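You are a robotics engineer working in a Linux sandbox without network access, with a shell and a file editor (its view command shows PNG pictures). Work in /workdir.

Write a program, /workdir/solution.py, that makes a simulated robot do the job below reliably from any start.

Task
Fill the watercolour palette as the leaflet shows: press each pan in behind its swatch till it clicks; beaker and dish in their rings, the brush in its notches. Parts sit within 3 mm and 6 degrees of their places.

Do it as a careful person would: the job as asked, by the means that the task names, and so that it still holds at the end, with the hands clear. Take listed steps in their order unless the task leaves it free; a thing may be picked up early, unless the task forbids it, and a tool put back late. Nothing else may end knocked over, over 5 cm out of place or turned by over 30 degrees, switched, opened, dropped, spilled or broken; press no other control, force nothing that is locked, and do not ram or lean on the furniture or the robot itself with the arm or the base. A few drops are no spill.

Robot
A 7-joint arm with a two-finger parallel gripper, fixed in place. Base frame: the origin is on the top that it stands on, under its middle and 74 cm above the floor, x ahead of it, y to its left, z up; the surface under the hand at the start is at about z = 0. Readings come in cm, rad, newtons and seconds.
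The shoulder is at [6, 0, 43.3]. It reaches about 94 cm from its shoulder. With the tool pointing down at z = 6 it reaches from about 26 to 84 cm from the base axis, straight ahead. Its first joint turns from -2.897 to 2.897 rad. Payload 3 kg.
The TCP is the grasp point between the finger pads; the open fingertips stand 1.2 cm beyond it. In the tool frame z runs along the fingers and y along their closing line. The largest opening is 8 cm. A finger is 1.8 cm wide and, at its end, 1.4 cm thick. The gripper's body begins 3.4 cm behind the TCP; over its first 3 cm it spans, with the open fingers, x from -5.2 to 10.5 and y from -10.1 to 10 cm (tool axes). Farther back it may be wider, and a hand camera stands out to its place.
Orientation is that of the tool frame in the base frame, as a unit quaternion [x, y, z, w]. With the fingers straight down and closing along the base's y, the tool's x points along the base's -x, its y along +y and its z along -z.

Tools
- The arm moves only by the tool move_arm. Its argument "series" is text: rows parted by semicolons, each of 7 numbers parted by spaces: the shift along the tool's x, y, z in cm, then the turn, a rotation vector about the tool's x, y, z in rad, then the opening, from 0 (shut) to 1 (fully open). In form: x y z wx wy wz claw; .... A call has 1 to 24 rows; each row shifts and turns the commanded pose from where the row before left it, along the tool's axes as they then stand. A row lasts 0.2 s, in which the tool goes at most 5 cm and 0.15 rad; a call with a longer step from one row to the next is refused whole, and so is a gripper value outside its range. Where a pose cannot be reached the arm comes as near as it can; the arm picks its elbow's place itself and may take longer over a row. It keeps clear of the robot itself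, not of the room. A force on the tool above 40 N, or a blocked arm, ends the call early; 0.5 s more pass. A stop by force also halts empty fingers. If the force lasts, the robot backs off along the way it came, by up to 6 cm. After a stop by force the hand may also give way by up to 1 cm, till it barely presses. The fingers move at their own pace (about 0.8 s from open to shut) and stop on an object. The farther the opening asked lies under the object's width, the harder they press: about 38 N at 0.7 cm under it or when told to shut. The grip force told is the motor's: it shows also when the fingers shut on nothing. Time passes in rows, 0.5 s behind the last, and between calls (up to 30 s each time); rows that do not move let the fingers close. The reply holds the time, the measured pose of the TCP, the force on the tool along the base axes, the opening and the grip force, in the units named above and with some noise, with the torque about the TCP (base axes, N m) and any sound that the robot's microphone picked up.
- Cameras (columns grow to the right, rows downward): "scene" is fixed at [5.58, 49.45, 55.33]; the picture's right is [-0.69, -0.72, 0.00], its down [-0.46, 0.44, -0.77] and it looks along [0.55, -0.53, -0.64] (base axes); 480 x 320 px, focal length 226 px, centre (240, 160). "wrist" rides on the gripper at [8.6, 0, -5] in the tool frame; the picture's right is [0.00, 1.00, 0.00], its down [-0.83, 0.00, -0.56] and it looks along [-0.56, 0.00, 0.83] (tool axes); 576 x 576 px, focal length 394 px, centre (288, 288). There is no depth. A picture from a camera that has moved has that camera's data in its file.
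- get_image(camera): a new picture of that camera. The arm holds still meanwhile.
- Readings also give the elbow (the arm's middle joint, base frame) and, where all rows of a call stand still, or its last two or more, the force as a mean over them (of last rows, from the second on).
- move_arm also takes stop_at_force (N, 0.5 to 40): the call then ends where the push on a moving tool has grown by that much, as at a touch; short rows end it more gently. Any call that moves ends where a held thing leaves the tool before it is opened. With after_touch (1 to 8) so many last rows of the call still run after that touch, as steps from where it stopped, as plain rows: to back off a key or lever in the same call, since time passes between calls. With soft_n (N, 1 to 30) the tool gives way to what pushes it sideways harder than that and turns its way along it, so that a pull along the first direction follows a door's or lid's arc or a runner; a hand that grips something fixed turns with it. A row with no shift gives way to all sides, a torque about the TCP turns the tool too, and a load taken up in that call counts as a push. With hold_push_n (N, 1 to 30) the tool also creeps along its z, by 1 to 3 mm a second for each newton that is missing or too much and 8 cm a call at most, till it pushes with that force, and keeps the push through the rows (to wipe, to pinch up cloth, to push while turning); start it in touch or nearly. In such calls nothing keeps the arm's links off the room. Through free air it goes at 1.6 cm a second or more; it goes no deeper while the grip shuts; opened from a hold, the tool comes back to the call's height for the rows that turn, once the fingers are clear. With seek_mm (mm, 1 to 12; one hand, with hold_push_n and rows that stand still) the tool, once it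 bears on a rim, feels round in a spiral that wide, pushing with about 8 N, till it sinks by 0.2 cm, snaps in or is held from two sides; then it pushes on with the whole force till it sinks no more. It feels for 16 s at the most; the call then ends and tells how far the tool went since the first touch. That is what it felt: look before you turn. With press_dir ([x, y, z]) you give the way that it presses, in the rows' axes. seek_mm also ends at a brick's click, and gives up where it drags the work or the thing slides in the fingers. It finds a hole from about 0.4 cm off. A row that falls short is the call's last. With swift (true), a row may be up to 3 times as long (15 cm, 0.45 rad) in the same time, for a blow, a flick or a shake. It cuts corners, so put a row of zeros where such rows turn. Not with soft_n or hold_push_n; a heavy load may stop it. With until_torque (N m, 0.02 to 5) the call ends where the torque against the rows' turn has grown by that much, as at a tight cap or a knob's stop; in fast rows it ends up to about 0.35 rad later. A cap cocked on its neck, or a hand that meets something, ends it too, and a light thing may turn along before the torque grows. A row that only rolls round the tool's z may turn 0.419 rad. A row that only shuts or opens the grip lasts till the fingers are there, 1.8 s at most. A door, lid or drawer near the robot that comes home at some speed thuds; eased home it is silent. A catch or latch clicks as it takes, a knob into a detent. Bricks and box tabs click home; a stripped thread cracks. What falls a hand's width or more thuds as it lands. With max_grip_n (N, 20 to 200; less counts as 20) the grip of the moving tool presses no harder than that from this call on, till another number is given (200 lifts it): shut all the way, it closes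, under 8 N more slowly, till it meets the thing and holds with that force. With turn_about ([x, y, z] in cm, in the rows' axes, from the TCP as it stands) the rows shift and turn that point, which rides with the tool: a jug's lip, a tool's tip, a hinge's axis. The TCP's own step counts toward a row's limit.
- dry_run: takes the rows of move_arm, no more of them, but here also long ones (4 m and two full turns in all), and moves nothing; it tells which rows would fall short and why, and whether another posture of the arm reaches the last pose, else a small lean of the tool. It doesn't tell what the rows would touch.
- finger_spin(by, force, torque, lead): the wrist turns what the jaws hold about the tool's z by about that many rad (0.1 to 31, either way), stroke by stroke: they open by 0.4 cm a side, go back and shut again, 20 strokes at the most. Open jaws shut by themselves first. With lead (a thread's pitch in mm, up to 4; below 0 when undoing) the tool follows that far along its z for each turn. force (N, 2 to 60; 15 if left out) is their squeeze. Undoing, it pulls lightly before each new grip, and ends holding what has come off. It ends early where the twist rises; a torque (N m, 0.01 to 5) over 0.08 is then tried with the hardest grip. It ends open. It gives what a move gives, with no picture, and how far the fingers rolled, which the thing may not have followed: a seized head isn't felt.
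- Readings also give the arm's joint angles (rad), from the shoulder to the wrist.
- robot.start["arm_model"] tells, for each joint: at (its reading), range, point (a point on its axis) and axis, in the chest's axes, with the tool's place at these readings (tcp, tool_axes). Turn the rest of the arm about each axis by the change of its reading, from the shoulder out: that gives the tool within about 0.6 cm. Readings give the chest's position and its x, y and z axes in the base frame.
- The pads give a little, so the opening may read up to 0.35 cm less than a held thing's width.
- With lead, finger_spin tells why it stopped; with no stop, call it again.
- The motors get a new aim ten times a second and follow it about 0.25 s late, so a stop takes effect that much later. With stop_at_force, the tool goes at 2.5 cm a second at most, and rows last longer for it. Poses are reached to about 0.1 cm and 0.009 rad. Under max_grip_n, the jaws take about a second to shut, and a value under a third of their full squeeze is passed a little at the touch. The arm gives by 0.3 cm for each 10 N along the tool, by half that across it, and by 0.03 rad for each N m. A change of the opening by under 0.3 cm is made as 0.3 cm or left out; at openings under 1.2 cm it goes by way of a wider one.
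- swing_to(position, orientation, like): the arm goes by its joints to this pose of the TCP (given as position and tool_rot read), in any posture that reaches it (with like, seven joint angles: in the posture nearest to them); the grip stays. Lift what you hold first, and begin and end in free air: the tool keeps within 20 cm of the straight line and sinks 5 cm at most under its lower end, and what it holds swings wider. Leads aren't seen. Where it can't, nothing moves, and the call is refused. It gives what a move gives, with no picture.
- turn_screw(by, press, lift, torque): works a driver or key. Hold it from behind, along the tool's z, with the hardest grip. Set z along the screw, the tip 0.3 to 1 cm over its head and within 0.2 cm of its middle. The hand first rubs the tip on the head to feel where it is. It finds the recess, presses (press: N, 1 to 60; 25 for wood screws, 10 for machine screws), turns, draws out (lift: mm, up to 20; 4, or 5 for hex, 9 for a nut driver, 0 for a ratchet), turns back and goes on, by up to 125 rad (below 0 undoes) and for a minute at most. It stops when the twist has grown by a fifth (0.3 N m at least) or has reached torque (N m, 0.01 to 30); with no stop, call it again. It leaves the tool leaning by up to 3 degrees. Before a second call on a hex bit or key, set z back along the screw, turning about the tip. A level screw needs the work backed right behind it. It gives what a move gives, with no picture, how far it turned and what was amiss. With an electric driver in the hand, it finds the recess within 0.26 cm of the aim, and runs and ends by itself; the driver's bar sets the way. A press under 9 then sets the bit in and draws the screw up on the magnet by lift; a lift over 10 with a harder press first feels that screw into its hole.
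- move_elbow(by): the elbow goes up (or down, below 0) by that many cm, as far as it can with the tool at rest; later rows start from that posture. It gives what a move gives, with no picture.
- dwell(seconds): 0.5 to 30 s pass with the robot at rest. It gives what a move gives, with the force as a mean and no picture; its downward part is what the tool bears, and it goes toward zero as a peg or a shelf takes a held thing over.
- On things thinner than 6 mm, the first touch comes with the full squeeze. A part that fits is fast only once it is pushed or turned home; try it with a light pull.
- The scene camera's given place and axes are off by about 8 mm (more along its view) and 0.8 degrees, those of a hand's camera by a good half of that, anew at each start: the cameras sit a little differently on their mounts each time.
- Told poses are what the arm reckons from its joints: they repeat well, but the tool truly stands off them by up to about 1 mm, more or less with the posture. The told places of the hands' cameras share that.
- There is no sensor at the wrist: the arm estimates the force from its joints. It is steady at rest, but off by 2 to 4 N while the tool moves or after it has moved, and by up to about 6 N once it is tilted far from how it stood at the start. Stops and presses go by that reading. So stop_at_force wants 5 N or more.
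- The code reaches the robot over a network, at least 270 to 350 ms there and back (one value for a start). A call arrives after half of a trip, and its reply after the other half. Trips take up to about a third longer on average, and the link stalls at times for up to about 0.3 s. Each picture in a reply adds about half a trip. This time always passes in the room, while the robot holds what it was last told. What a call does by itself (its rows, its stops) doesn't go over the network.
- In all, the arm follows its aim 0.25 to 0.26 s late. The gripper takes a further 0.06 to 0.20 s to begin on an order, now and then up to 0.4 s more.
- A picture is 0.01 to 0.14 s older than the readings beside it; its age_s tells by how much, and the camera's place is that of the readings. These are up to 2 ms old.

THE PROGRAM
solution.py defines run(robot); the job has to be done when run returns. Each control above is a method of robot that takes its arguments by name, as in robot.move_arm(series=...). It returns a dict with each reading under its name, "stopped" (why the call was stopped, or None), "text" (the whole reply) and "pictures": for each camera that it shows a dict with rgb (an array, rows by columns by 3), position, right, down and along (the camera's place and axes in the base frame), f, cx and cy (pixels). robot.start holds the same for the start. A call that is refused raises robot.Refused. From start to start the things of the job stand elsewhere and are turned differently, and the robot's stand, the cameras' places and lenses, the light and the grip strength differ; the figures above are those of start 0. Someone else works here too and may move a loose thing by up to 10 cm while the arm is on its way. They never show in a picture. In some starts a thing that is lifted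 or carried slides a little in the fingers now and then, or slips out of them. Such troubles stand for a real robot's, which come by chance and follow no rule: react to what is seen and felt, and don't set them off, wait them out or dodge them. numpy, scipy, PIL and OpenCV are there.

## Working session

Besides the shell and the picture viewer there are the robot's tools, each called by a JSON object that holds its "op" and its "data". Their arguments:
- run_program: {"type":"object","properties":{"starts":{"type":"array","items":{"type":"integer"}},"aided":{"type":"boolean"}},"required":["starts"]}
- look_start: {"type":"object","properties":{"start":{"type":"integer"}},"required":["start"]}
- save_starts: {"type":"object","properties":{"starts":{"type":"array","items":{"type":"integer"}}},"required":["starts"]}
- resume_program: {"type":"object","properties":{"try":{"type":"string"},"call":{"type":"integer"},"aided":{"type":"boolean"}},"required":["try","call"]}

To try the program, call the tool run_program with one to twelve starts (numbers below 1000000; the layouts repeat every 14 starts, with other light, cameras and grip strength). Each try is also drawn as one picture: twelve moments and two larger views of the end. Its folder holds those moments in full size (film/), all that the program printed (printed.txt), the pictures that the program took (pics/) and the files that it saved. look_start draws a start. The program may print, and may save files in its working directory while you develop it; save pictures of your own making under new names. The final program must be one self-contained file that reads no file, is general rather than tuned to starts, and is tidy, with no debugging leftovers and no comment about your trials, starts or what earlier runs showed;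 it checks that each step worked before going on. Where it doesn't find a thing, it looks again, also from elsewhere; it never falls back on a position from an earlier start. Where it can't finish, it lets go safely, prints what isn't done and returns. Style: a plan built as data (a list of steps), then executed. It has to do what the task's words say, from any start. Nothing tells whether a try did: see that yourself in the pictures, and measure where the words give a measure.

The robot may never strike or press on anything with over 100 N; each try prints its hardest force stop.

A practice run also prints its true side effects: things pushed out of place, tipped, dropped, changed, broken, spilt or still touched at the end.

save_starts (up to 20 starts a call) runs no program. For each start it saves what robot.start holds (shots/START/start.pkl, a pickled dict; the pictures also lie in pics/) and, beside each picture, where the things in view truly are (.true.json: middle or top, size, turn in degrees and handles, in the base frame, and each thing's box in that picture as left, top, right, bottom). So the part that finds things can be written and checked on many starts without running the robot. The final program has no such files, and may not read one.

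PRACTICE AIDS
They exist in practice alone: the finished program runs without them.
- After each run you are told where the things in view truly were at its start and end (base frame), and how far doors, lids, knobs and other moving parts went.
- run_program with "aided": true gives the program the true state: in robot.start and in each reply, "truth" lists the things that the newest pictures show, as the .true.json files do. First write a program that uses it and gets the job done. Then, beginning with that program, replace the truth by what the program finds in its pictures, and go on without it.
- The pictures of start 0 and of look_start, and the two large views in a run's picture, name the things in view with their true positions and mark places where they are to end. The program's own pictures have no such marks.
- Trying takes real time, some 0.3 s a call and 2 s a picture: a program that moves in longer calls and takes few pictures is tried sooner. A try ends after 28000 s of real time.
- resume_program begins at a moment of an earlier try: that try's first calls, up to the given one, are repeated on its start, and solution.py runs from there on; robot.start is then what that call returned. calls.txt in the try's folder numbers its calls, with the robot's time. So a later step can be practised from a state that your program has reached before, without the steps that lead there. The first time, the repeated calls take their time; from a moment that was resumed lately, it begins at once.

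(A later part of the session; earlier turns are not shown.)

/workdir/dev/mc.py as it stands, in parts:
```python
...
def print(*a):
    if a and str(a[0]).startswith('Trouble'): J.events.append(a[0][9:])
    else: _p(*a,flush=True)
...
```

{"op": "run_program", "data": {"starts": [112,113,114,115,116,117,118], "aided": false}}

```text
start 112: the program ran to its end; ended at 562 s after 355 calls; force stops 0; side effects: none; picture: runs/025_start112/film.png
truly, at the start (base frame, cm): water beaker middle [46.3, -27.5, 2.6], turned -5.0 degrees; porcelain dish middle [46.8, -13.0, 1.0], turned -144.0 degrees; mop brush middle [76.5, 25.6, 1.9], turned -140.0 degrees; yellow paint pan middle [42.8, -6.2, 0.7], turned -108.0 degrees; orange paint pan middle [54.6, 34.1, 0.7], turned -111.0 degrees; red paint pan middle [28.9, -11.6, 0.7], turned -131.0 degrees; pink paint pan middle [66.6, 26.3, 0.7], turned -76.0 degrees; purple paint pan middle [27.3, 6.2, 0.7], turned -135.0 degrees; blue paint pan middle [48.0, 26.4, 0.7], turned -146.0 degrees; teal paint pan middle [72.3, 34.2, 0.7], turned 139.0 degrees; green paint pan middle [34.9, -5.9, 0.7], turned -154.0 degrees; brown paint pan middle [61.4, 38.1, 0.7], turned -165.0 degrees; black paint pan middle [36.9, -12.4, 0.7], turned 50.0 degrees; grey paint pan middle [28.7, 17.3, 0.7], turned -131.0 degrees; white paint pan middle [61.8, 29.7, 0.7], turned -129.0 degrees; palette board middle [53.0, 10.6, 1.8], turned -135.0 degrees
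truly, at the end (base frame, cm): water beaker middle [50.3, -0.3, 4.4], turned -20.0 degrees; porcelain dish middle [44.9, 5.1, 2.8], turned -174.0 degrees; mop brush middle [47.9, 16.5, 3.2], turned -135.0 degrees; yellow paint pan middle [64.9, 14.7, 2.5], turned 45.0 degrees; orange paint pan middle [62.9, 12.6, 2.5], turned -135.0 degrees; red paint pan middle [60.8, 10.6, 2.5], turned -135.0 degrees; pink paint pan middle [58.8, 8.5, 2.5], turned -135.0 degrees; purple paint pan middle [56.7, 6.5, 2.5], turned -135.0 degrees; blue paint pan middle [54.7, 4.4, 2.5], turned -135.0 degrees; teal paint pan middle [60.0, 19.6, 2.5], turned 45.0 degrees; green paint pan middle [57.9, 17.6, 2.5], turned -135.0 degrees; brown paint pan middle [55.9, 15.5, 2.5], turned -135.0 degrees; black paint pan middle [53.8, 13.5, 2.5], turned 45.0 degrees; grey paint pan middle [51.8, 11.4, 2.5], turned -135.0 degrees; white paint pan middle [49.7, 9.4, 2.5], turned -135.0 degrees; palette board middle [53.1, 10.7, 1.8], turned -135.0 degrees
The palette is filled.

start 113: the program ran to its end; ended at 861 s after 489 calls; force stops 0; side effects: none; picture: runs/025_start113/film.png
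truly, at the start (base frame, cm): water beaker middle [51.3, -5.6, 2.6], turned 8.0 degrees; porcelain dish middle [19.5, -9.8, 1.0], turned 54.0 degrees; mop brush middle [83.1, 28.2, 1.9], turned -111.0 degrees; yellow paint pan middle [37.6, -6.0, 0.7], turned -131.0 degrees; orange paint pan middle [61.6, 45.5, 0.7], turned 56.0 degrees; red paint pan middle [45.1, -0.4, 0.7], turned -143.0 degrees; pink paint pan middle [53.4, 37.3, 0.7], turned -147.0 degrees; purple paint pan middle [31.8, 18.3, 0.7], turned -173.0 degrees; blue paint pan middle [60.3, 38.1, 0.7], turned -125.0 degrees; teal paint pan middle [71.8, 36.2, 0.7], turned -123.0 degrees; green paint pan middle [36.9, 3.5, 0.7], turned -131.0 degrees; brown paint pan middle [57.1, 42.2, 0.7], turned -7.0 degrees; black paint pan middle [26.3, 1.5, 0.7], turned -158.0 degrees; grey paint pan middle [29.9, 5.9, 0.7], turned -163.0 degrees; white paint pan middle [52.8, 46.8, 0.7], turned -119.0 degrees; palette board middle [53.0, 17.7, 1.8], turned -135.0 degrees
truly, at the end (base frame, cm): water beaker middle [50.3, 6.5, 4.4], turned 23.0 degrees; porcelain dish middle [45.0, 12.0, 2.8], turned -106.0 degrees; mop brush middle [48.0, 23.4, 3.2], turned -135.0 degrees; yellow paint pan middle [64.9, 21.6, 2.5], turned -135.0 degrees; orange paint pan middle [62.9, 19.6, 2.5], turned 45.0 degrees; red paint pan middle [60.8, 17.5, 2.5], turned -135.0 degrees; pink paint pan middle [58.8, 15.5, 2.5], turned -135.0 degrees; purple paint pan middle [56.7, 13.4, 2.5], turned -135.0 degrees; blue paint pan middle [54.6, 11.4, 2.5], turned -135.0 degrees; teal paint pan middle [60.0, 26.6, 2.5], turned -135.0 degrees; green paint pan middle [57.9, 24.5, 2.5], turned -135.0 degrees; brown paint pan middle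 [55.9, 22.5, 2.5], turned -135.0 degrees; black paint pan middle [53.8, 20.4, 2.5], turned -135.0 degrees; grey paint pan middle [51.8, 18.4, 2.5], turned -135.0 degrees; white paint pan middle [49.7, 16.3, 2.5], turned -135.0 degrees; palette board middle [53.1, 17.6, 1.8], turned -135.0 degrees
Trouble: the orange pan is not in the fingers.
Trouble: the dish is not in the fingers.
The palette is filled.

start 114: the program ran to its end; ended at 660 s after 379 calls; force stops 0; side effects: none; picture: runs/025_start114/film.png
truly, at the start (base frame, cm): mop brush middle [37.7, -4.2, 1.9], turned -88.0 degrees; orange paint pan middle [32.0, -3.8, 0.7], turned -49.0 degrees; spare brush rest middle [37.7, -3.6, 1.2], turned -88.0 degrees; palette board middle [30.0, -35.0, 1.8], turned -90.0 degrees; leaflet middle [60.1, -42.9, 13.3], turned -86.0 degrees
truly, at the end (base frame, cm): water beaker middle [36.0, -44.9, 4.4], turned 9.0 degrees; porcelain dish middle [28.3, -44.9, 2.8], turned -175.0 degrees; mop brush middle [22.3, -34.6, 3.2], turned -90.0 degrees; yellow paint pan middle [35.6, -23.9, 2.5], turned -91.0 degrees; orange paint pan middle [35.6, -26.8, 2.5], turned 90.0 degrees; red paint pan middle [35.6, -29.7, 2.5], turned 90.0 degrees; pink paint pan middle [35.6, -32.6, 2.5], turned -90.0 degrees; purple paint pan middle [35.6, -35.5, 2.5], turned 90.0 degrees; blue paint pan middle [35.6, -38.4, 2.5], turned -90.0 degrees; teal paint pan middle [28.6, -23.9, 2.5], turned -90.0 degrees; green paint pan middle [28.6, -26.8, 2.5], turned -90.0 degrees; brown paint pan middle [28.6, -29.7, 2.5], turned -90.0 degrees; black paint pan middle [28.6, -32.6, 2.5], turned 90.0 degrees; grey paint pan middle [28.6, -35.5, 2.5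], turned 90.0 degrees; white paint pan middle [28.6, -38.4, 2.5], turned -90.0 degrees; palette board middle [30.1, -35.1, 1.8], turned -90.0 degrees
The palette is filled.

start 115: the program ran to its end; ended at 640 s after 390 calls; force stops 0; side effects: none; picture: runs/025_start115/film.png
truly, at the start (base frame, cm): water beaker middle [44.9, -5.0, 2.6], turned -90.0 degrees; porcelain dish middle [29.8, -20.2, 1.0], turned -20.0 degrees; mop brush middle [76.4, 30.0, 1.9], turned -129.0 degrees; yellow paint pan middle [40.6, -0.3, 0.7], turned -139.0 degrees; orange paint pan middle [75.5, 39.7, 0.7], turned -134.0 degrees; red paint pan middle [30.8, -5.4, 0.7], turned -104.0 degrees; pink paint pan middle [47.4, 34.3, 0.7], turned -56.0 degrees; purple paint pan middle [25.5, 12.4, 0.7], turned -119.0 degrees; blue paint pan middle [66.4, 34.4, 0.7], turned -116.0 degrees; teal paint pan middle [70.7, 36.1, 0.7], turned -138.0 degrees; green paint pan middle [35.1, 4.2, 0.7], turned -137.0 degrees; brown paint pan middle [50.3, 43.1, 0.7], turned -150.0 degrees; black paint pan middle [27.7, 3.1, 0.7], turned -123.0 degrees; grey paint pan middle [30.6, 7.1, 0.7], turned -164.0 degrees; white paint pan middle [55.4, 46.7, 0.7], turned -168.0 degrees; palette board middle [53.0, 17.7, 1.8], turned -135.0 degrees
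truly, at the end (base frame, cm): water beaker middle [50.4, 6.7, 4.4], turned -60.0 degrees; porcelain dish middle [45.0, 12.1, 2.8], turned -50.0 degrees; mop brush middle [47.9, 23.5, 3.2], turned -135.0 degrees; yellow paint pan middle [64.9, 21.7, 2.5], turned -135.0 degrees; orange paint pan middle [62.9, 19.7, 2.5], turned -135.0 degrees; red paint pan middle [60.8, 17.6, 2.5], turned -135.0 degrees; pink paint pan middle [58.8, 15.6, 2.5], turned -135.0 degrees; purple paint pan middle [56.7, 13.5, 2.5], turned -135.0 degrees; blue paint pan middle [54.7, 11.5, 2.5], turned -135.0 degrees; teal paint pan middle [60.0, 26.7, 2.5], turned -135.0 degrees; green paint pan middle [58.0, 24.6, 2.5], turned -135.0 degrees; brown paint pan middle [55.9, 22.6, 2.5], turned -135.0 degrees; black paint pan middle [53.8, 20.5, 2.5], turned -135.0 degrees; grey paint pan middle [51.8, 18.5, 2.5], turned -135.0 degrees; white paint pan middle [49.7, 16.4, 2.5], turned -135.0 degrees; palette board middle [53.1, 17.7, 1.8], turned -135.0 degrees
The palette is filled.

start 116: the program ran to its end; ended at 812 s after 469 calls; force stops 0; side effects: none; picture: runs/025_start116/film.png
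truly, at the start (base frame, cm): water beaker middle [76.7, 19.1, 2.6], turned 105.0 degrees; porcelain dish middle [62.8, 39.8, 1.0], turned -73.0 degrees; mop brush middle [7.1, 37.0, 1.9], turned 14.0 degrees; yellow paint pan middle [55.0, 38.5, 0.7], turned -33.0 degrees; orange paint pan middle [2.3, 29.5, 0.7], turned 0.0 degrees; red paint pan middle [61.8, 29.7, 0.7], turned -30.0 degrees; pink paint pan middle [15.9, 30.6, 0.7], turned -12.0 degrees; purple paint pan middle [58.4, 14.2, 0.7], turned -8.0 degrees; blue paint pan middle [15.4, 17.9, 0.7], turned 28.0 degrees; teal paint pan middle [9.6, 29.4, 0.7], turned 19.0 degrees; green paint pan middle [53.6, 32.8, 0.7], turned 17.0 degrees; brown paint pan middle [15.8, 24.1, 0.7], turned 175.0 degrees; black paint pan middle [70.3, 19.1, 0.7], turned -13.0 degrees; grey paint pan middle [47.9, 9.9, 0.7], turned -20.0 degrees; white paint pan middle [6.7, 24.1, 0.7], turned -7.0 degrees; palette board middle [35.0, 30.0, 1.8], turned 0.0 degrees
truly, at the end (base frame, cm): water beaker middle [44.8, 35.8, 4.4], turned 165.0 degrees; porcelain dish middle [44.8, 28.2, 2.8], turned -13.0 degrees; mop brush middle [34.7, 22.2, 3.2], turned 0.0 degrees; yellow paint pan middle [23.8, 35.5, 2.5], turned 1.0 degrees; orange paint pan middle [26.7, 35.5, 2.5], turned -180.0 degrees; red paint pan middle [29.6, 35.5, 2.5], turned 0.0 degrees; pink paint pan middle [32.5, 35.5, 2.5], turned 0.0 degrees; purple paint pan middle [35.4, 35.5, 2.5], turned 180.0 degrees; blue paint pan middle [38.3, 35.5, 2.5], turned 0.0 degrees; teal paint pan middle [23.8, 28.5, 2.5], turned 0.0 degrees; green paint pan middle [26.7, 28.5, 2.5], turned 179.0 degrees; brown paint pan middle [29.6, 28.5, 2.5], turned 179.0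 degrees; black paint pan middle [32.5, 28.5, 2.5], turned 0.0 degrees; grey paint pan middle [35.4, 28.5, 2.5], turned 0.0 degrees; white paint pan middle [38.3, 28.5, 2.5], turned 0.0 degrees; palette board middle [35.0, 30.0, 1.8], turned 0.0 degrees
Trouble: the blue pan did not click in.
The palette is filled.

start 117: the program ran to its end; ended at 606 s after 361 calls; force stops 0; side effects: none; picture: runs/025_start117/film.png
truly, at the start (base frame, cm): water beaker middle [56.0, 34.6, 2.6], turned -51.0 degrees; mop brush middle [66.4, 45.6, 1.9], turned -119.0 degrees; orange paint pan middle [56.5, 51.6, 0.7], turned -134.0 degrees; pink paint pan middle [52.5, 49.7, 0.7], turned -138.0 degrees; purple paint pan middle [16.3, 42.9, 0.7], turned -111.0 degrees; blue paint pan middle [41.7, 61.2, 0.7], turned -149.0 degrees; teal paint pan middle [62.6, 53.1, 0.7], turned -151.0 degrees; green paint pan middle [23.8, 28.3, 0.7], turned -128.0 degrees; brown paint pan middle [36.8, 66.2, 0.7], turned 178.0 degrees; grey paint pan middle [20.0, 46.7, 0.7], turned -123.0 degrees; white paint pan middle [49.3, 65.7, 0.7], turned -167.0 degrees; palette board middle [38.9, 38.9, 1.8], turned -135.0 degrees
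truly, at the end (base frame, cm): water beaker middle [36.2, 27.7, 4.4], turned -67.0 degrees; porcelain dish middle [30.9, 33.3, 2.8], turned 36.0 degrees; mop brush middle [34.0, 44.7, 3.2], turned -135.0 degrees; yellow paint pan middle [50.9, 42.8, 2.5], turned -135.0 degrees; orange paint pan middle [48.8, 40.8, 2.5], turned -135.0 degrees; red paint pan middle [46.7, 38.7, 2.5], turned -135.0 degrees; pink paint pan middle [44.7, 36.7, 2.5], turned -135.0 degrees; purple paint pan middle [42.6, 34.7, 2.5], turned -135.0 degrees; blue paint pan middle [40.6, 32.6, 2.5], turned -135.0 degrees; teal paint pan middle [45.9, 47.8, 2.5], turned -135.0 degrees; green paint pan middle [43.9, 45.8, 2.5], turned 45.0 degrees; brown paint pan middle [41.8, 43.7, 2.5], turned -135.0 degrees; black paint pan middle [39.8, 41.7, 2.5], turned 45.0 degrees; grey paint pan middle [37.7, 39.6, 2.5], turned -136.0 degrees; white paint pan middle [35.6, 37.6, 2.5], turned 45.0 degrees; palette board middle [39.0, 38.9, 1.8], turned -135.0 degrees
The palette is filled.

start 118: the program ran to its end; ended at 700 s after 404 calls; force stops 0; side effects: none; picture: runs/025_start118/film.png
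truly, at the start (base frame, cm): water beaker middle [69.6, 39.7, 2.6], turned -128.0 degrees; porcelain dish middle [86.8, 22.5, 1.0], turned -124.0 degrees; mop brush middle [14.1, 35.2, 1.9], turned -10.0 degrees; yellow paint pan middle [75.2, 33.1, 0.7], turned 1.0 degrees; orange paint pan middle [13.7, 26.8, 0.7], turned 17.0 degrees; red paint pan middle [79.0, 38.1, 0.7], turned -17.0 degrees; pink paint pan middle [26.6, 29.9, 0.7], turned 16.0 degrees; purple paint pan middle [71.6, 26.9, 0.7], turned 27.0 degrees; blue paint pan middle [25.8, 14.4, 0.7], turned -159.0 degrees; teal paint pan middle [21.3, 28.2, 0.7], turned -133.0 degrees; green paint pan middle [65.1, 32.1, 0.7], turned -18.0 degrees; brown paint pan middle [25.4, 19.9, 0.7], turned 16.0 degrees; black paint pan middle [77.2, 10.5, 0.7], turned 41.0 degrees; grey paint pan middle [56.2, 10.3, 0.7], turned -6.0 degrees; white paint pan middle [17.0, 11.6, 0.7], turned -32.0 degrees; palette board middle [45.0, 30.0, 1.8], turned 0.0 degrees
truly, at the end (base frame, cm): water beaker middle [55.1, 35.8, 4.4], turned 7.0 degrees; porcelain dish middle [55.0, 28.2, 2.8], turned -4.0 degrees; mop brush middle [44.8, 22.3, 3.2], turned 0.0 degrees; yellow paint pan middle [34.0, 35.6, 2.5], turned 0.0 degrees; orange paint pan middle [36.9, 35.6, 2.5], turned 0.0 degrees; red paint pan middle [39.8, 35.5, 2.5], turned 180.0 degrees; pink paint pan middle [42.7, 35.5, 2.5], turned -1.0 degrees; purple paint pan middle [45.6, 35.5, 2.5], turned 0.0 degrees; blue paint pan middle [48.5, 35.5, 2.5], turned 0.0 degrees; teal paint pan middle [34.0, 28.6, 2.5], turned 0.0 degrees; green paint pan middle [36.9, 28.6, 2.5], turned -180.0 degrees; brown paint pan middle [39.8, 28.5, 2.5], turned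 179.0 degrees; black paint pan middle [42.7, 28.5, 2.5], turned 0.0 degrees; grey paint pan middle [45.6, 28.5, 2.5], turned 0.0 degrees; white paint pan middle [48.5, 28.5, 2.5], turned 0.0 degrees; palette board middle [45.2, 30.0, 1.8], turned 0.0 degrees
The palette is filled.
```

```bash
cd /workdir; cp solution.py tmp/solution_v2.py; ls runs/025_start116 | head -20; cat dev/sum.sh; head -c 1500 runs/025_start116/calls.txt; for s in 112 113 114 115 116 117 118; do echo $s snaps $(grep -o "snap" runs/025_start$s/calls.txt | wc -l) pops $(grep -o "pop" runs/025_start$s/calls.txt | wc -l); done
```

```text
calls.txt
film
film.png
pics
printed.txt
solution.py
#!/bin/bash
# sum.sh PREFIX : per run, worst placement error by truth and troubles
for d in /workdir/runs/$1*; do python - $d <<'PY'
import sys,re,numpy as np
d=sys.argv[1]; L=open(d+'/trace.txt').read().split('\n'); E={}
for l in L:
    m=re.match(r'## in_place (.*?) \[.*truth \(array\(\[(.*?)\]\), (\d+)',l)
    if m: E[m[1]]=(np.array([float(x) for x in m[2].split(',')]),int(m[3]))
w=max(E,key=lambda k:np.linalg.norm(E[k][0])) if E else None
c=lambda s:sum(s in l for l in L)
print(d.split('/')[-1],len(E),'worst',w,E.get(w),'steps',c('== '),'search',sum(l.endswith(' search') for l in L),'make_way',sum(l.endswith('make_way') for l in L),'refused',c('REFUSED'),'pops',c('pop'))
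PY
done
1 1.5 s move_arm
2 3.4 s swing_to
3 3.8 s get_image
4 5.5 s swing_to
5 5.8 s get_image
6 7.9 s swing_to
7 8.3 s get_image
8 10.5 s swing_to
9 10.8 s get_image
10 13.2 s swing_to
11 13.5 s get_image
12 17.6 s swing_to
13 17.9 s get_image
14 21.4 s swing_to
15 21.8 s get_image
16 26.6 s swing_to
17 26.9 s get_image
18 30.0 s swing_to
19 30.3 s get_image
20 32.9 s swing_to
21 33.2 s get_image
22 38.2 s swing_to
23 38.5 s get_image
24 62.9 s swing_to
25 63.3 s get_image
26 65.4 s swing_to
27 65.8 s get_image
28 68.2 s swing_to
29 68.5 s get_image
30 70.5 s swing_to
31 71.0 s get_image
32 100.0 s move_arm
33 101.5 s swing_to
34 103.3 s swing_to
35 104.9 s swing_to
36 105.3 s get_image
37 108.5 s move_arm
38 108.8 s get_image
39 109.5 s dry_run
40 110.7 s move_arm
41 112.2 s move_arm
42 113.4 s move_arm
43 115.1 s move_arm
44 117.0 s swing_to
45 118.8 s swing_to
46 119.2 s get_image
47 121.5 s move_arm
48 124.0 s move_arm
49 125.4 s move_arm
50 127.8 s move_arm
51 129.4 s move_arm
52 132.0 s move_arm
53 133.5 s move_arm
54 134.7 s move_arm
55 135.8 s move_arm
56 137.5 s move_arm
57 139.2 s move_arm
58 139.5 s get_image
59 142.4 s move_arm
60 146.9 s swing_to
61 147.3 s get_image
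62 150.4 s move_arm
63 150.8 s get_image
64 151.4 s dry_run
65 152.7 s move_arm
66 154.2 s move_arm
67 155.9 s move_arm
68 157.5 s move_arm
69 161.6 s swing_to
70 161.9 s get_image
71 164.9 s move_arm
72 167.8 s move_arm
73 168.9 s move_arm
74 170.1 s move_arm
75 171.8 s move_arm
76 173.1 s move_arm
77 174.112 snaps 0 pops 0
113 snaps 0 pops 0
114 snaps 0 pops 0
115 snaps 0 pops 0
116 snaps 0 pops 0
117 snaps 0 pops 0
118 snaps 0 pops 0
```

View /workdir/runs/025_start116/film.png

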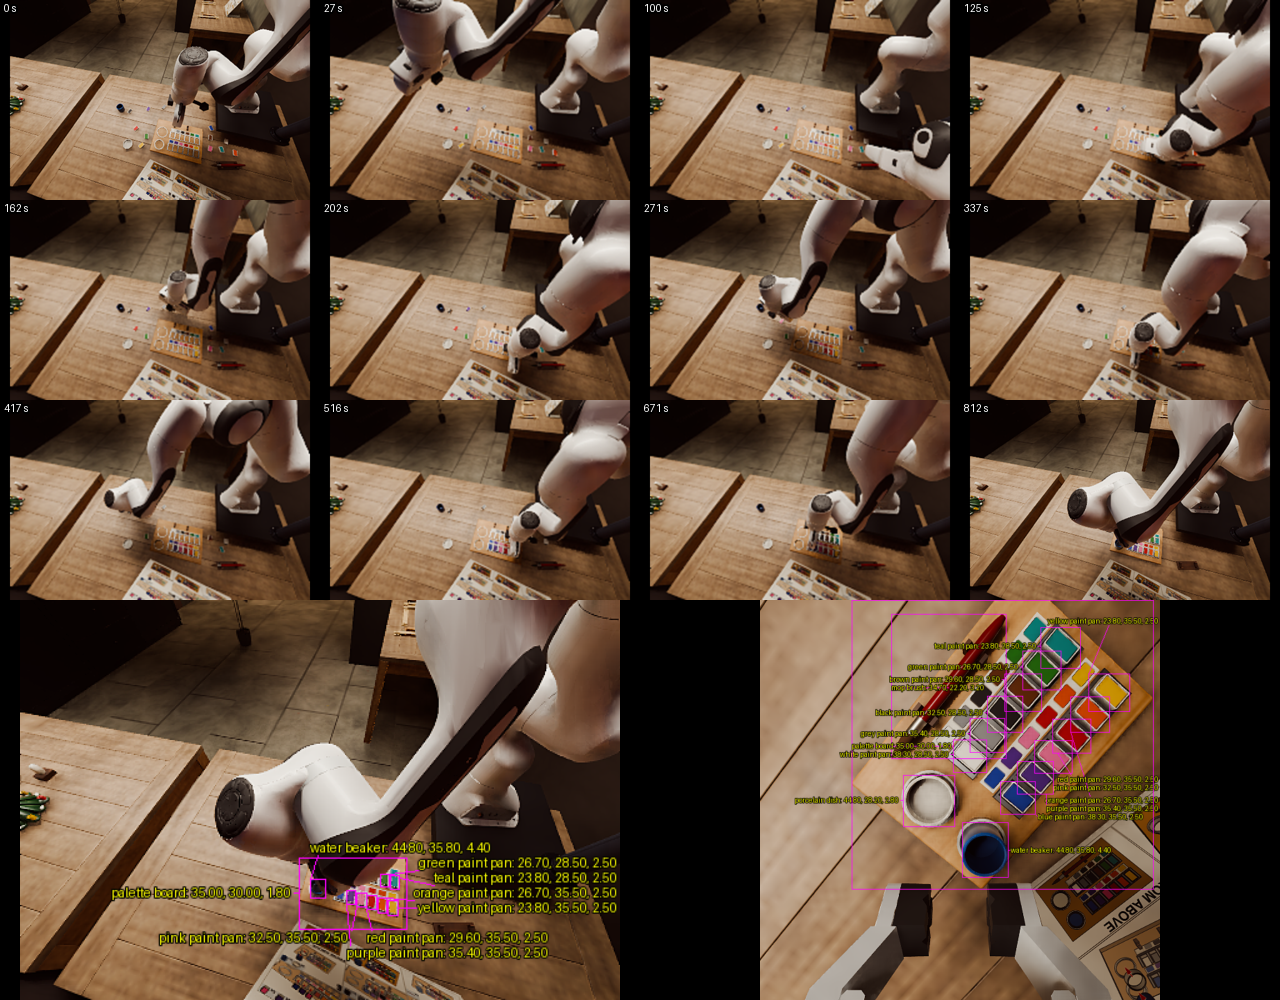

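```bash
cd /workdir && ls runs/025_start116/film | head -30; cat runs/025_start116/printed.txt | head -c 600; ls runs/025_start116/pics | tail -5; grep -l "truly" -r runs/025_start116 | head
```

```text
00_0s.png
01_27s.png
02_100s.png
03_125s.png
04_162s.png
05_202s.png
06_271s.png
07_337s.png
08_417s.png
09_516s.png
10_671s.png
11_812s.png
Trouble: the blue pan did not click in.
The palette is filled.
510_wrist.png
512_wrist.json
512_wrist.png
514_wrist.json
514_wrist.png
```

{"op": "run_program", "data": {"starts": [119,120,121,122,123,124,125], "aided": false}}

```text
start 119: the program ran to its end; ended at 779 s after 460 calls; force stops 0; side effects: none; picture: runs/026_start119/film.png
truly, at the start (base frame, cm): water beaker middle [43.1, 27.6, 2.6], turned -18.0 degrees; porcelain dish middle [32.3, 28.7, 1.0], turned -79.0 degrees; mop brush middle [32.2, 76.5, 1.9], turned -101.0 degrees; yellow paint pan middle [35.9, 22.0, 0.7], turned 60.0 degrees; orange paint pan middle [22.8, 80.5, 0.7], turned -65.0 degrees; red paint pan middle [21.8, 21.6, 0.7], turned -91.0 degrees; pink paint pan middle [22.4, 70.4, 0.7], turned -96.0 degrees; purple paint pan middle [3.3, 36.6, 0.7], turned -88.0 degrees; blue paint pan middle [9.1, 70.7, 0.7], turned -93.0 degrees; teal paint pan middle [11.3, 64.0, 0.7], turned -99.0 degrees; green paint pan middle [24.5, 26.3, 0.7], turned -124.0 degrees; brown paint pan middle [16.5, 74.5, 0.7], turned -2.0 degrees; black paint pan middle [22.7, 12.9, 0.7], turned -68.0 degrees; grey paint pan middle [10.5, 37.6, 0.7], turned -94.0 degrees; white paint pan middle [8.0, 77.5, 0.7], turned -106.0 degrees; leaflet middle [49.2, 55.4, 13.3], turned -86.0 degrees
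truly, at the end (base frame, cm): water beaker middle [31.0, 40.2, 4.4], turned 178.0 degrees; porcelain dish middle [23.3, 40.2, 2.8], turned -18.0 degrees; mop brush middle [17.3, 50.2, 3.2], turned -90.0 degrees; yellow paint pan middle [30.5, 61.1, 2.5], turned 90.0 degrees; orange paint pan middle [30.5, 58.2, 2.5], turned -90.0 degrees; red paint pan middle [30.6, 55.3, 2.5], turned -90.0 degrees; pink paint pan middle [30.6, 52.4, 2.5], turned -90.0 degrees; purple paint pan middle [30.6, 49.5, 2.5], turned -90.0 degrees; blue paint pan middle [30.6, 46.6, 2.5], turned -89.0 degrees; teal paint pan middle [23.5, 61.1, 2.5], turned -90.0 degrees; green paint pan middle [23.5, 58.2, 2.5], turned -90.0 degrees; brown paint pan middle [23.6, 55.3, 2.5], turned 90.0 degrees; black paint pan middle [23.6, 52.4, 2.5], turned -90.0 degrees; grey paint pan middle [23.6, 49.5, 2.5], turned -90.0 degrees; white paint pan middle [23.6, 46.6, 2.5], turned 90.0 degrees; palette board middle [25.1, 49.9, 1.8], turned -90.0 degrees
Trouble: the beaker does not go into its place.
The palette is filled.

start 120: the program ran to its end; ended at 774 s after 454 calls; force stops 1, the hardest at 40 N; side effects: none; picture: runs/026_start120/film.png
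truly, at the start (base frame, cm): water beaker middle [40.0, 2.9, 2.6], turned 178.0 degrees; porcelain dish middle [40.8, -10.4, 1.0], turned -164.0 degrees; mop brush middle [77.8, 43.8, 1.9], turned -135.0 degrees; yellow paint pan middle [27.7, 19.9, 0.7], turned -164.0 degrees; orange paint pan middle [71.7, 50.2, 0.7], turned -101.0 degrees; red paint pan middle [33.1, -1.6, 0.7], turned -152.0 degrees; pink paint pan middle [67.7, 39.5, 0.7], turned 60.0 degrees; purple paint pan middle [28.9, 29.8, 0.7], turned -129.0 degrees; blue paint pan middle [50.8, 49.3, 0.7], turned -98.0 degrees; teal paint pan middle [60.3, 45.6, 0.7], turned -104.0 degrees; green paint pan middle [35.2, 10.7, 0.7], turned -143.0 degrees; brown paint pan middle [59.9, 54.4, 0.7], turned -138.0 degrees; black paint pan middle [27.5, 11.1, 0.7], turned -121.0 degrees; grey paint pan middle [30.8, 15.2, 0.7], turned -131.0 degrees; white paint pan middle [59.7, 61.7, 0.7], turned -81.0 degrees; leaflet middle [69.5, 6.7, 13.3], turned -127.0 degrees
truly, at the end (base frame, cm): water beaker middle [50.2, 13.7, 4.4], turned 73.0 degrees; porcelain dish middle [45.0, 19.1, 2.8], turned 16.0 degrees; mop brush middle [48.0, 30.6, 3.2], turned -135.0 degrees; yellow paint pan middle [64.9, 28.8, 2.5], turned -135.0 degrees; orange paint pan middle [62.9, 26.8, 2.5], turned -135.0 degrees; red paint pan middle [60.8, 24.7, 2.5], turned -135.0 degrees; pink paint pan middle [58.8, 22.7, 2.5], turned 45.0 degrees; purple paint pan middle [56.7, 20.6, 2.5], turned -135.0 degrees; blue paint pan middle [54.7, 18.6, 2.5], turned -135.0 degrees; teal paint pan middle [60.0, 33.8, 2.5], turned -135.0 degrees; green paint pan middle [57.9, 31.7, 2.5], turned -134.0 degrees; brown paint pan middle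 [55.9, 29.7, 2.5], turned -135.0 degrees; black paint pan middle [53.8, 27.6, 2.5], turned -135.0 degrees; grey paint pan middle [51.8, 25.6, 2.5], turned -135.0 degrees; white paint pan middle [49.7, 23.5, 2.5], turned 45.0 degrees; palette board middle [53.1, 24.8, 1.8], turned -135.0 degrees
Trouble: the orange pan did not click in.
The palette is filled.

start 121: the program ran to its end; ended at 645 s after 397 calls; force stops 0; side effects: none; picture: runs/026_start121/film.png
truly, at the start (base frame, cm): water beaker middle [23.8, -18.7, 2.6], turned 166.0 degrees; porcelain dish middle [39.7, -14.5, 1.0], turned 72.0 degrees; mop brush middle [77.9, 22.7, 1.9], turned -159.0 degrees; yellow paint pan middle [45.0, -6.5, 0.7], turned -136.0 degrees; orange paint pan middle [75.1, 30.9, 0.7], turned -144.0 degrees; red paint pan middle [27.4, -12.3, 0.7], turned -137.0 degrees; pink paint pan middle [65.9, 26.3, 0.7], turned -117.0 degrees; purple paint pan middle [32.3, -11.5, 0.7], turned -140.0 degrees; blue paint pan middle [56.4, 36.6, 0.7], turned 113.0 degrees; teal paint pan middle [60.5, 28.9, 0.7], turned -132.0 degrees; green paint pan middle [37.3, -2.4, 0.7], turned -126.0 degrees; black paint pan middle [26.1, 11.9, 0.7], turned -133.0 degrees; grey paint pan middle [30.1, 8.9, 0.7], turned -120.0 degrees; white paint pan middle [71.0, 28.9, 0.7], turned -128.0 degrees; palette board middle [53.0, 10.6, 1.8], turned -135.0 degrees; leaflet middle [69.6, -10.8, 13.3], turned -133.0 degrees
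truly, at the end (base frame, cm): water beaker middle [50.4, -0.4, 4.4], turned -164.0 degrees; porcelain dish middle [45.1, 4.9, 2.8], turned -107.0 degrees; mop brush middle [47.9, 16.4, 3.2], turned -134.0 degrees; yellow paint pan middle [65.0, 14.6, 2.5], turned -135.0 degrees; orange paint pan middle [62.9, 12.6, 2.5], turned -135.0 degrees; red paint pan middle [60.9, 10.5, 2.5], turned -134.0 degrees; pink paint pan middle [58.8, 8.5, 2.5], turned -135.0 degrees; purple paint pan middle [56.8, 6.4, 2.5], turned -135.0 degrees; blue paint pan middle [54.7, 4.4, 2.5], turned 45.0 degrees; teal paint pan middle [60.0, 19.6, 2.5], turned -135.0 degrees; green paint pan middle [58.0, 17.5, 2.5], turned -135.0 degrees; brown paint pan middle [55.9, 15.5, 2.5], turned 45.0 degrees; black paint pan middle [53.9, 13.4, 2.5], turned -135.0 degrees; grey paint pan middle [51.8, 11.4, 2.5], turned -135.0 degrees; white paint pan middle [49.8, 9.3, 2.5], turned -134.0 degrees; palette board middle [53.2, 10.6, 1.8], turned -135.0 degrees
The palette is filled.

start 122: the program ran to its end; ended at 577 s after 360 calls; force stops 0; side effects: none; picture: runs/026_start122/film.png
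truly, at the start (base frame, cm): water beaker middle [28.4, -18.8, 2.6], turned 177.0 degrees; porcelain dish middle [45.7, -15.4, 1.0], turned 14.0 degrees; mop brush middle [75.0, 25.2, 1.9], turned -136.0 degrees; yellow paint pan middle [40.1, -8.4, 0.7], turned -152.0 degrees; orange paint pan middle [75.1, 34.9, 0.7], turned -115.0 degrees; red paint pan middle [28.4, 6.4, 0.7], turned -129.0 degrees; pink paint pan middle [65.1, 25.5, 0.7], turned -12.0 degrees; purple paint pan middle [27.7, 13.0, 0.7], turned -126.0 degrees; blue paint pan middle [51.9, 33.3, 0.7], turned -150.0 degrees; teal paint pan middle [59.4, 30.8, 0.7], turned -138.0 degrees; green paint pan middle [35.4, -3.8, 0.7], turned -139.0 degrees; brown paint pan middle [53.8, 41.5, 0.7], turned -117.0 degrees; black paint pan middle [24.8, -9.5, 0.7], turned -160.0 degrees; grey paint pan middle [32.2, 2.0, 0.7], turned -147.0 degrees; white paint pan middle [68.2, 40.4, 0.7], turned -81.0 degrees; palette board middle [53.0, 10.6, 1.8], turned -135.0 degrees
truly, at the end (base frame, cm): water beaker middle [50.1, -0.4, 4.4], turned 72.0 degrees; porcelain dish middle [44.7, 4.9, 2.8], turned -15.0 degrees; mop brush middle [47.7, 16.3, 3.2], turned -135.0 degrees; yellow paint pan middle [64.8, 14.6, 2.5], turned -134.0 degrees; orange paint pan middle [62.7, 12.6, 2.5], turned -134.0 degrees; red paint pan middle [60.7, 10.5, 2.5], turned -135.0 degrees; pink paint pan middle [58.6, 8.5, 2.5], turned -135.0 degrees; purple paint pan middle [56.6, 6.4, 2.5], turned -135.0 degrees; blue paint pan middle [54.5, 4.4, 2.5], turned -134.0 degrees; teal paint pan middle [59.8, 19.6, 2.5], turned -135.0 degrees; green paint pan middle [57.8, 17.5, 2.5], turned -135.0 degrees; brown paint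 pan middle [55.7, 15.5, 2.5], turned -135.0 degrees; black paint pan middle [53.7, 13.4, 2.5], turned -135.0 degrees; grey paint pan middle [51.6, 11.4, 2.5], turned -135.0 degrees; white paint pan middle [49.6, 9.3, 2.5], turned -135.0 degrees; palette board middle [53.0, 10.6, 1.8], turned -135.0 degrees
The palette is filled.

start 123: the program ran to its end; ended at 640 s after 400 calls; force stops 0; side effects: none; picture: runs/026_start123/film.png
truly, at the start (base frame, cm): water beaker middle [46.1, -6.2, 2.6], turned -143.0 degrees; porcelain dish middle [22.8, -6.7, 1.0], turned 16.0 degrees; mop brush middle [81.7, 31.1, 1.9], turned -116.0 degrees; yellow paint pan middle [48.0, 0.7, 0.7], turned -138.0 degrees; orange paint pan middle [63.4, 41.9, 0.7], turned -121.0 degrees; red paint pan middle [39.4, -4.2, 0.7], turned -103.0 degrees; pink paint pan middle [73.1, 33.1, 0.7], turned -132.0 degrees; purple paint pan middle [36.4, 5.3, 0.7], turned -150.0 degrees; blue paint pan middle [69.5, 38.3, 0.7], turned 44.0 degrees; teal paint pan middle [79.8, 39.3, 0.7], turned -135.0 degrees; green paint pan middle [53.0, -1.8, 0.7], turned -157.0 degrees; brown paint pan middle [56.9, 44.1, 0.7], turned -169.0 degrees; black paint pan middle [27.7, 0.8, 0.7], turned -123.0 degrees; grey paint pan middle [39.8, 21.0, 0.7], turned -108.0 degrees; white paint pan middle [66.2, 47.0, 0.7], turned -97.0 degrees; palette board middle [60.1, 17.7, 1.8], turned -135.0 degrees
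truly, at the end (base frame, cm): water beaker middle [57.4, 6.7, 4.4], turned -99.0 degrees; porcelain dish middle [52.0, 12.0, 2.8], turned 76.0 degrees; mop brush middle [55.1, 23.6, 3.2], turned -135.0 degrees; yellow paint pan middle [72.0, 21.7, 2.5], turned -135.0 degrees; orange paint pan middle [70.0, 19.7, 2.5], turned -135.0 degrees; red paint pan middle [67.9, 17.6, 2.5], turned -135.0 degrees; pink paint pan middle [65.9, 15.6, 2.5], turned -135.0 degrees; purple paint pan middle [63.8, 13.5, 2.5], turned -135.0 degrees; blue paint pan middle [61.8, 11.5, 2.5], turned 45.0 degrees; teal paint pan middle [67.1, 26.7, 2.5], turned -135.0 degrees; green paint pan middle [65.0, 24.6, 2.5], turned -135.0 degrees; brown paint pan middle [63.0, 22.6, 2.5], turned -135.0 degrees; black paint pan middle [60.9, 20.5, 2.5], turned -135.0 degrees; grey paint pan middle [58.9, 18.5, 2.5], turned -135.0 degrees; white paint pan middle [56.8, 16.4, 2.5], turned -135.0 degrees; palette board middle [60.2, 17.7, 1.8], turned -135.0 degrees
The palette is filled.

start 124: the program ran to its end; ended at 664 s after 390 calls; force stops 0; side effects: none; picture: runs/026_start124/film.png
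truly, at the start (base frame, cm): water beaker middle [62.0, -8.1, 2.6], turned -23.0 degrees; porcelain dish middle [51.5, -9.7, 1.0], turned -72.0 degrees; mop brush middle [84.4, 29.3, 1.9], turned -144.0 degrees; yellow paint pan middle [41.8, -7.1, 0.7], turned -118.0 degrees; orange paint pan middle [80.3, 35.0, 0.7], turned -114.0 degrees; red paint pan middle [34.8, 13.1, 0.7], turned 63.0 degrees; pink paint pan middle [64.6, 41.4, 0.7], turned -175.0 degrees; purple paint pan middle [31.9, 19.1, 0.7], turned -174.0 degrees; blue paint pan middle [58.0, 36.6, 0.7], turned 76.0 degrees; teal paint pan middle [73.3, 31.4, 0.7], turned -172.0 degrees; green paint pan middle [49.7, 1.2, 0.7], turned -125.0 degrees; brown paint pan middle [61.8, 48.1, 0.7], turned -121.0 degrees; black paint pan middle [38.2, 4.5, 0.7], turned -134.0 degrees; grey paint pan middle [46.3, -1.6, 0.7], turned -132.0 degrees; white paint pan middle [68.3, 53.6, 0.7], turned -157.0 degrees
truly, at the end (base frame, cm): water beaker middle [57.4, 6.6, 4.4], turned 6.0 degrees; porcelain dish middle [52.0, 12.0, 2.8], turned -101.0 degrees; mop brush middle [55.2, 23.6, 3.2], turned -135.0 degrees; yellow paint pan middle [72.0, 21.7, 2.5], turned -135.0 degrees; orange paint pan middle [70.0, 19.7, 2.5], turned -135.0 degrees; red paint pan middle [67.9, 17.6, 2.5], turned 45.0 degrees; pink paint pan middle [65.9, 15.6, 2.5], turned -135.0 degrees; purple paint pan middle [63.8, 13.5, 2.5], turned -135.0 degrees; blue paint pan middle [61.8, 11.5, 2.5], turned 45.0 degrees; teal paint pan middle [67.1, 26.7, 2.5], turned -135.0 degrees; green paint pan middle [65.0, 24.6, 2.5], turned -135.0 degrees; brown paint pan middle [63.0, 22.6, 2.5], turned -135.0 degrees; black paint pan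 middle [60.9, 20.5, 2.5], turned -135.0 degrees; grey paint pan middle [58.9, 18.5, 2.5], turned -135.0 degrees; white paint pan middle [56.8, 16.4, 2.5], turned 45.0 degrees; palette board middle [60.2, 17.7, 1.8], turned -135.0 degrees
The palette is filled.

start 125: the program ran to its end; ended at 693 s after 413 calls; force stops 0; side effects: none; picture: runs/026_start125/film.png
truly, at the start (base frame, cm): mop brush middle [81.0, 36.4, 1.9], turned -133.0 degrees; yellow paint pan middle [43.6, 8.7, 0.7], turned -141.0 degrees; orange paint pan middle [76.1, 41.9, 0.7], turned -125.0 degrees; pink paint pan middle [65.5, 38.7, 0.7], turned -105.0 degrees; blue paint pan middle [51.2, 44.7, 0.7], turned -122.0 degrees; teal paint pan middle [59.0, 46.0, 0.7], turned -121.0 degrees; green paint pan middle [35.6, 11.2, 0.7], turned -111.0 degrees; brown paint pan middle [54.0, 55.5, 0.7], turned -132.0 degrees; grey paint pan middle [31.3, 22.8, 0.7], turned -171.0 degrees; palette board middle [53.0, 24.8, 1.8], turned -135.0 degrees; leaflet middle [65.9, -1.8, 13.3], turned -127.0 degrees
truly, at the end (base frame, cm): water beaker middle [50.2, 13.8, 4.4], turned -127.0 degrees; porcelain dish middle [44.8, 19.2, 2.8], turned -65.0 degrees; mop brush middle [47.9, 30.6, 3.2], turned -135.0 degrees; yellow paint pan middle [64.9, 28.9, 2.5], turned -135.0 degrees; orange paint pan middle [62.8, 26.8, 2.5], turned -135.0 degrees; red paint pan middle [60.8, 24.8, 2.5], turned -135.0 degrees; pink paint pan middle [58.7, 22.7, 2.5], turned -135.0 degrees; purple paint pan middle [56.7, 20.7, 2.5], turned -135.0 degrees; blue paint pan middle [54.6, 18.6, 2.5], turned -135.0 degrees; teal paint pan middle [59.9, 33.8, 2.5], turned -135.0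 degrees; green paint pan middle [57.9, 31.8, 2.5], turned -135.0 degrees; brown paint pan middle [55.8, 29.7, 2.5], turned -135.0 degrees; black paint pan middle [53.8, 27.7, 2.5], turned -135.0 degrees; grey paint pan middle [51.7, 25.6, 2.5], turned -135.0 degrees; white paint pan middle [49.7, 23.5, 2.5], turned 45.0 degrees; palette board middle [53.1, 24.8, 1.8], turned -135.0 degrees
Trouble: the blue pan is not in the fingers.
The palette is filled.
```

```bash
cd /workdir; cat > dev/meas.py <<'E'
import sys,numpy as np
# line: start | beaker x y z | dish x y z | brush x y z yaw | 12 x (x y z yaw) | board x y yaw
C=-3.95+2.9*(np.arange(6)-2.5); P=[(9.8,5.8,4.4),(9.8,-1.8,2.8),(-.4,-7.8,3.15)]+[(x,y,2.5) for y in (5.5,-1.5) for x in C]
for l in open(sys.argv[1]):
    if not l.strip(): continue
    s,*g=l.split('|'); g=[list(map(float,p.split())) for p in g]; bx,by,ba=g[-1]; a=np.radians(ba); R=np.array([[np.cos(a),-np.sin(a)],[np.sin(a),np.cos(a)]])
    e=[np.linalg.norm(np.r_[R.T@(np.array(t[:2])-(bx,by))-p[:2],t[2]-p[2]]) for t,p in zip(g,P)]
    an=[abs((t[3]-ba+90)%180-90) for t in g[3:15]]; br=abs((g[2][3]-ba+180)%360-180)
    print(s,len(e),'beaker %.2f dish %.2f brush %.2f pans %.2f  pan turn %.0f brush turn %.0f'%(*e[:3],max(e[3:]),max(an),br))
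E
cat > tmp/ends.txt <<'E'
112|50.3 -0.3 4.4|44.9 5.1 2.8|47.9 16.5 3.2 -135|64.9 14.7 2.5 45|62.9 12.6 2.5 -135|60.8 10.6 2.5 -135|58.8 8.5 2.5 -135|56.7 6.5 2.5 -135|54.7 4.4 2.5 -135|60.0 19.6 2.5 45|57.9 17.6 2.5 -135|55.9 15.5 2.5 -135|53.8 13.5 2.5 45|51.8 11.4 2.5 -135|49.7 9.4 2.5 -135|53.1 10.7 -135
113|50.3 6.5 4.4|45.0 12.0 2.8|48.0 23.4 3.2 -135|64.9 21.6 2.5 -135|62.9 19.6 2.5 45|60.8 17.5 2.5 -135|58.8 15.5 2.5 -135|56.7 13.4 2.5 -135|54.6 11.4 2.5 -135|60.0 26.6 2.5 -135|57.9 24.5 2.5 -135|55.9 22.5 2.5 -135|53.8 20.4 2.5 -135|51.8 18.4 2.5 -135|49.7 16.3 2.5 -135|53.1 17.6 -135
114|36.0 -44.9 4.4|28.3 -44.9 2.8|22.3 -34.6 3.2 -90|35.6 -23.9 2.5 -91|35.6 -26.8 2.5 90|35.6 -29.7 2.5 90|35.6 -32.6 2.5 -90|35.6 -35.5 2.5 90|35.6 -38.4 2.5 -90|28.6 -23.9 2.5 -90|28.6 -26.8 2.5 -90|28.6 -29.7 2.5 -90|28.6 -32.6 2.5 90|28.6 -35.5 2.5 90|28.6 -38.4 2.5 -90|30.1 -35.1 -90
115|50.4 6.7 4.4|45.0 12.1 2.8|47.9 23.5 3.2 -135|64.9 21.7 2.5 -135|62.9 19.7 2.5 -135|60.8 17.6 2.5 -135|58.8 15.6 2.5 -135|56.7 13.5 2.5 -135|54.7 11.5 2.5 -135|60.0 26.7 2.5 -135|58.0 24.6 2.5 -135|55.9 22.6 2.5 -135|53.8 20.5 2.5 -135|51.8 18.5 2.5 -135|49.7 16.4 2.5 -135|53.1 17.7 -135
116|44.8 35.8 4.4|44.8 28.2 2.8|34.7 22.2 3.2 0|23.8 35.5 2.5 1|26.7 35.5 2.5 -180|29.6 35.5 2.5 0|32.5 35.5 2.5 0|35.4 35.5 2.5 180|38.3 35.5 2.5 0|23.8 28.5 2.5 0|26.7 28.5 2.5 179|29.6 28.5 2.5 179|32.5 28.5 2.5 0|35.4 28.5 2.5 0|38.3 28.5 2.5 0|35.0 30.0 0
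117|36.2 27.7 4.4|30.9 33.3 2.8|34.0 44.7 3.2 -135|50.9 42.8 2.5 -135|48.8 40.8 2.5 -135|46.7 38.7 2.5 -135|44.7 36.7 2.5 -135|42.6 34.7 2.5 -135|40.6 32.6 2.5 -135|45.9 47.8 2.5 -135|43.9 45.8 2.5 45|41.8 43.7 2.5 -135|39.8 41.7 2.5 45|37.7 39.6 2.5 -136|35.6 37.6 2.5 45|39.0 38.9 -135
118|55.1 35.8 4.4|55.0 28.2 2.8|44.8 22.3 3.2 0|34.0 35.6 2.5 0|36.9 35.6 2.5 0|39.8 35.5 2.5 180|42.7 35.5 2.5 -1|45.6 35.5 2.5 0|48.5 35.5 2.5 0|34.0 28.6 2.5 0|36.9 28.6 2.5 -180|39.8 28.5 2.5 179|42.7 28.5 2.5 0|45.6 28.5 2.5 0|48.5 28.5 2.5 0|45.2 30.0 0
119|31.0 40.2 4.4|23.3 40.2 2.8|17.3 50.2 3.2 -90|30.5 61.1 2.5 90|30.5 58.2 2.5 -90|30.6 55.3 2.5 -90|30.6 52.4 2.5 -90|30.6 49.5 2.5 -90|30.6 46.6 2.5 -89|23.5 61.1 2.5 -90|23.5 58.2 2.5 -90|23.6 55.3 2.5 90|23.6 52.4 2.5 -90|23.6 49.5 2.5 -90|23.6 46.6 2.5 90|25.1 49.9 -90
120|50.2 13.7 4.4|45.0 19.1 2.8|48.0 30.6 3.2 -135|64.9 28.8 2.5 -135|62.9 26.8 2.5 -135|60.8 24.7 2.5 -135|58.8 22.7 2.5 45|56.7 20.6 2.5 -135|54.7 18.6 2.5 -135|60.0 33.8 2.5 -135|57.9 31.7 2.5 -134|55.9 29.7 2.5 -135|53.8 27.6 2.5 -135|51.8 25.6 2.5 -135|49.7 23.5 2.5 45|53.1 24.8 -135
121|50.4 -0.4 4.4|45.1 4.9 2.8|47.9 16.4 3.2 -134|65.0 14.6 2.5 -135|62.9 12.6 2.5 -135|60.9 10.5 2.5 -134|58.8 8.5 2.5 -135|56.8 6.4 2.5 -135|54.7 4.4 2.5 45|60.0 19.6 2.5 -135|58.0 17.5 2.5 -135|55.9 15.5 2.5 45|53.9 13.4 2.5 -135|51.8 11.4 2.5 -135|49.8 9.3 2.5 -134|53.2 10.6 -135
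122|50.1 -0.4 4.4|44.7 4.9 2.8|47.7 16.3 3.2 -135|64.8 14.6 2.5 -134|62.7 12.6 2.5 -134|60.7 10.5 2.5 -135|58.6 8.5 2.5 -135|56.6 6.4 2.5 -135|54.5 4.4 2.5 -134|59.8 19.6 2.5 -135|57.8 17.5 2.5 -135|55.7 15.5 2.5 -135|53.7 13.4 2.5 -135|51.6 11.4 2.5 -135|49.6 9.3 2.5 -135|53.0 10.6 -135
123|57.4 6.7 4.4|52.0 12.0 2.8|55.1 23.6 3.2 -135|72.0 21.7 2.5 -135|70.0 19.7 2.5 -135|67.9 17.6 2.5 -135|65.9 15.6 2.5 -135|63.8 13.5 2.5 -135|61.8 11.5 2.5 45|67.1 26.7 2.5 -135|65.0 24.6 2.5 -135|63.0 22.6 2.5 -135|60.9 20.5 2.5 -135|58.9 18.5 2.5 -135|56.8 16.4 2.5 -135|60.2 17.7 -135
124|57.4 6.6 4.4|52.0 12.0 2.8|55.2 23.6 3.2 -135|72.0 21.7 2.5 -135|70.0 19.7 2.5 -135|67.9 17.6 2.5 45|65.9 15.6 2.5 -135|63.8 13.5 2.5 -135|61.8 11.5 2.5 45|67.1 26.7 2.5 -135|65.0 24.6 2.5 -135|63.0 22.6 2.5 -135|60.9 20.5 2.5 -135|58.9 18.5 2.5 -135|56.8 16.4 2.5 45|60.2 17.7 -135
125|50.2 13.8 4.4|44.8 19.2 2.8|47.9 30.6 3.2 -135|64.9 28.9 2.5 -135|62.8 26.8 2.5 -135|60.8 24.8 2.5 -135|58.7 22.7 2.5 -135|56.7 20.7 2.5 -135|54.6 18.6 2.5 -135|59.9 33.8 2.5 -135|57.9 31.8 2.5 -135|55.8 29.7 2.5 -135|53.8 27.7 2.5 -135|51.7 25.6 2.5 -135|49.7 23.5 2.5 45|53.1 24.8 -135
E
python dev/meas.py tmp/ends.txt; grep -n -v -E "(move_arm|swing_to|get_image|dry_run)$" runs/026_start120/calls.txt runs/026_start119/calls.txt runs/025_start116/calls.txt | head
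```

```text
112 15 beaker 0.04 dish 0.06 brush 0.06 pans 0.09  pan turn 0 brush turn 0
113 15 beaker 0.07 dish 0.12 brush 0.14 pans 0.06  pan turn 0 brush turn 0
114 15 beaker 0.10 dish 0.00 brush 0.11 pans 0.00  pan turn 1 brush turn 0
115 15 beaker 0.13 dish 0.12 brush 0.06 pans 0.10  pan turn 0 brush turn 0
116 15 beaker 0.00 dish 0.00 brush 0.11 pans 0.00  pan turn 1 brush turn 0
117 15 beaker 0.17 dish 0.12 brush 0.24 pans 0.16  pan turn 1 brush turn 0
118 15 beaker 0.10 dish 0.00 brush 0.11 pans 0.10  pan turn 1 brush turn 0
119 15 beaker 0.14 dish 0.10 brush 0.11 pans 0.10  pan turn 1 brush turn 0
120 15 beaker 0.10 dish 0.11 brush 0.14 pans 0.05  pan turn 1 brush turn 0
121 15 beaker 0.04 dish 0.11 brush 0.08 pans 0.06  pan turn 1 brush turn 1
122 15 beaker 0.08 dish 0.11 brush 0.13 pans 0.06  pan turn 1 brush turn 0
123 15 beaker 0.04 dish 0.04 brush 0.17 pans 0.05  pan turn 0 brush turn 0
124 15 beaker 0.07 dish 0.04 brush 0.26 pans 0.05  pan turn 0 brush turn 0
125 15 beaker 0.08 dish 0.11 brush 0.06 pans 0.07  pan turn 0 brush turn 0
```

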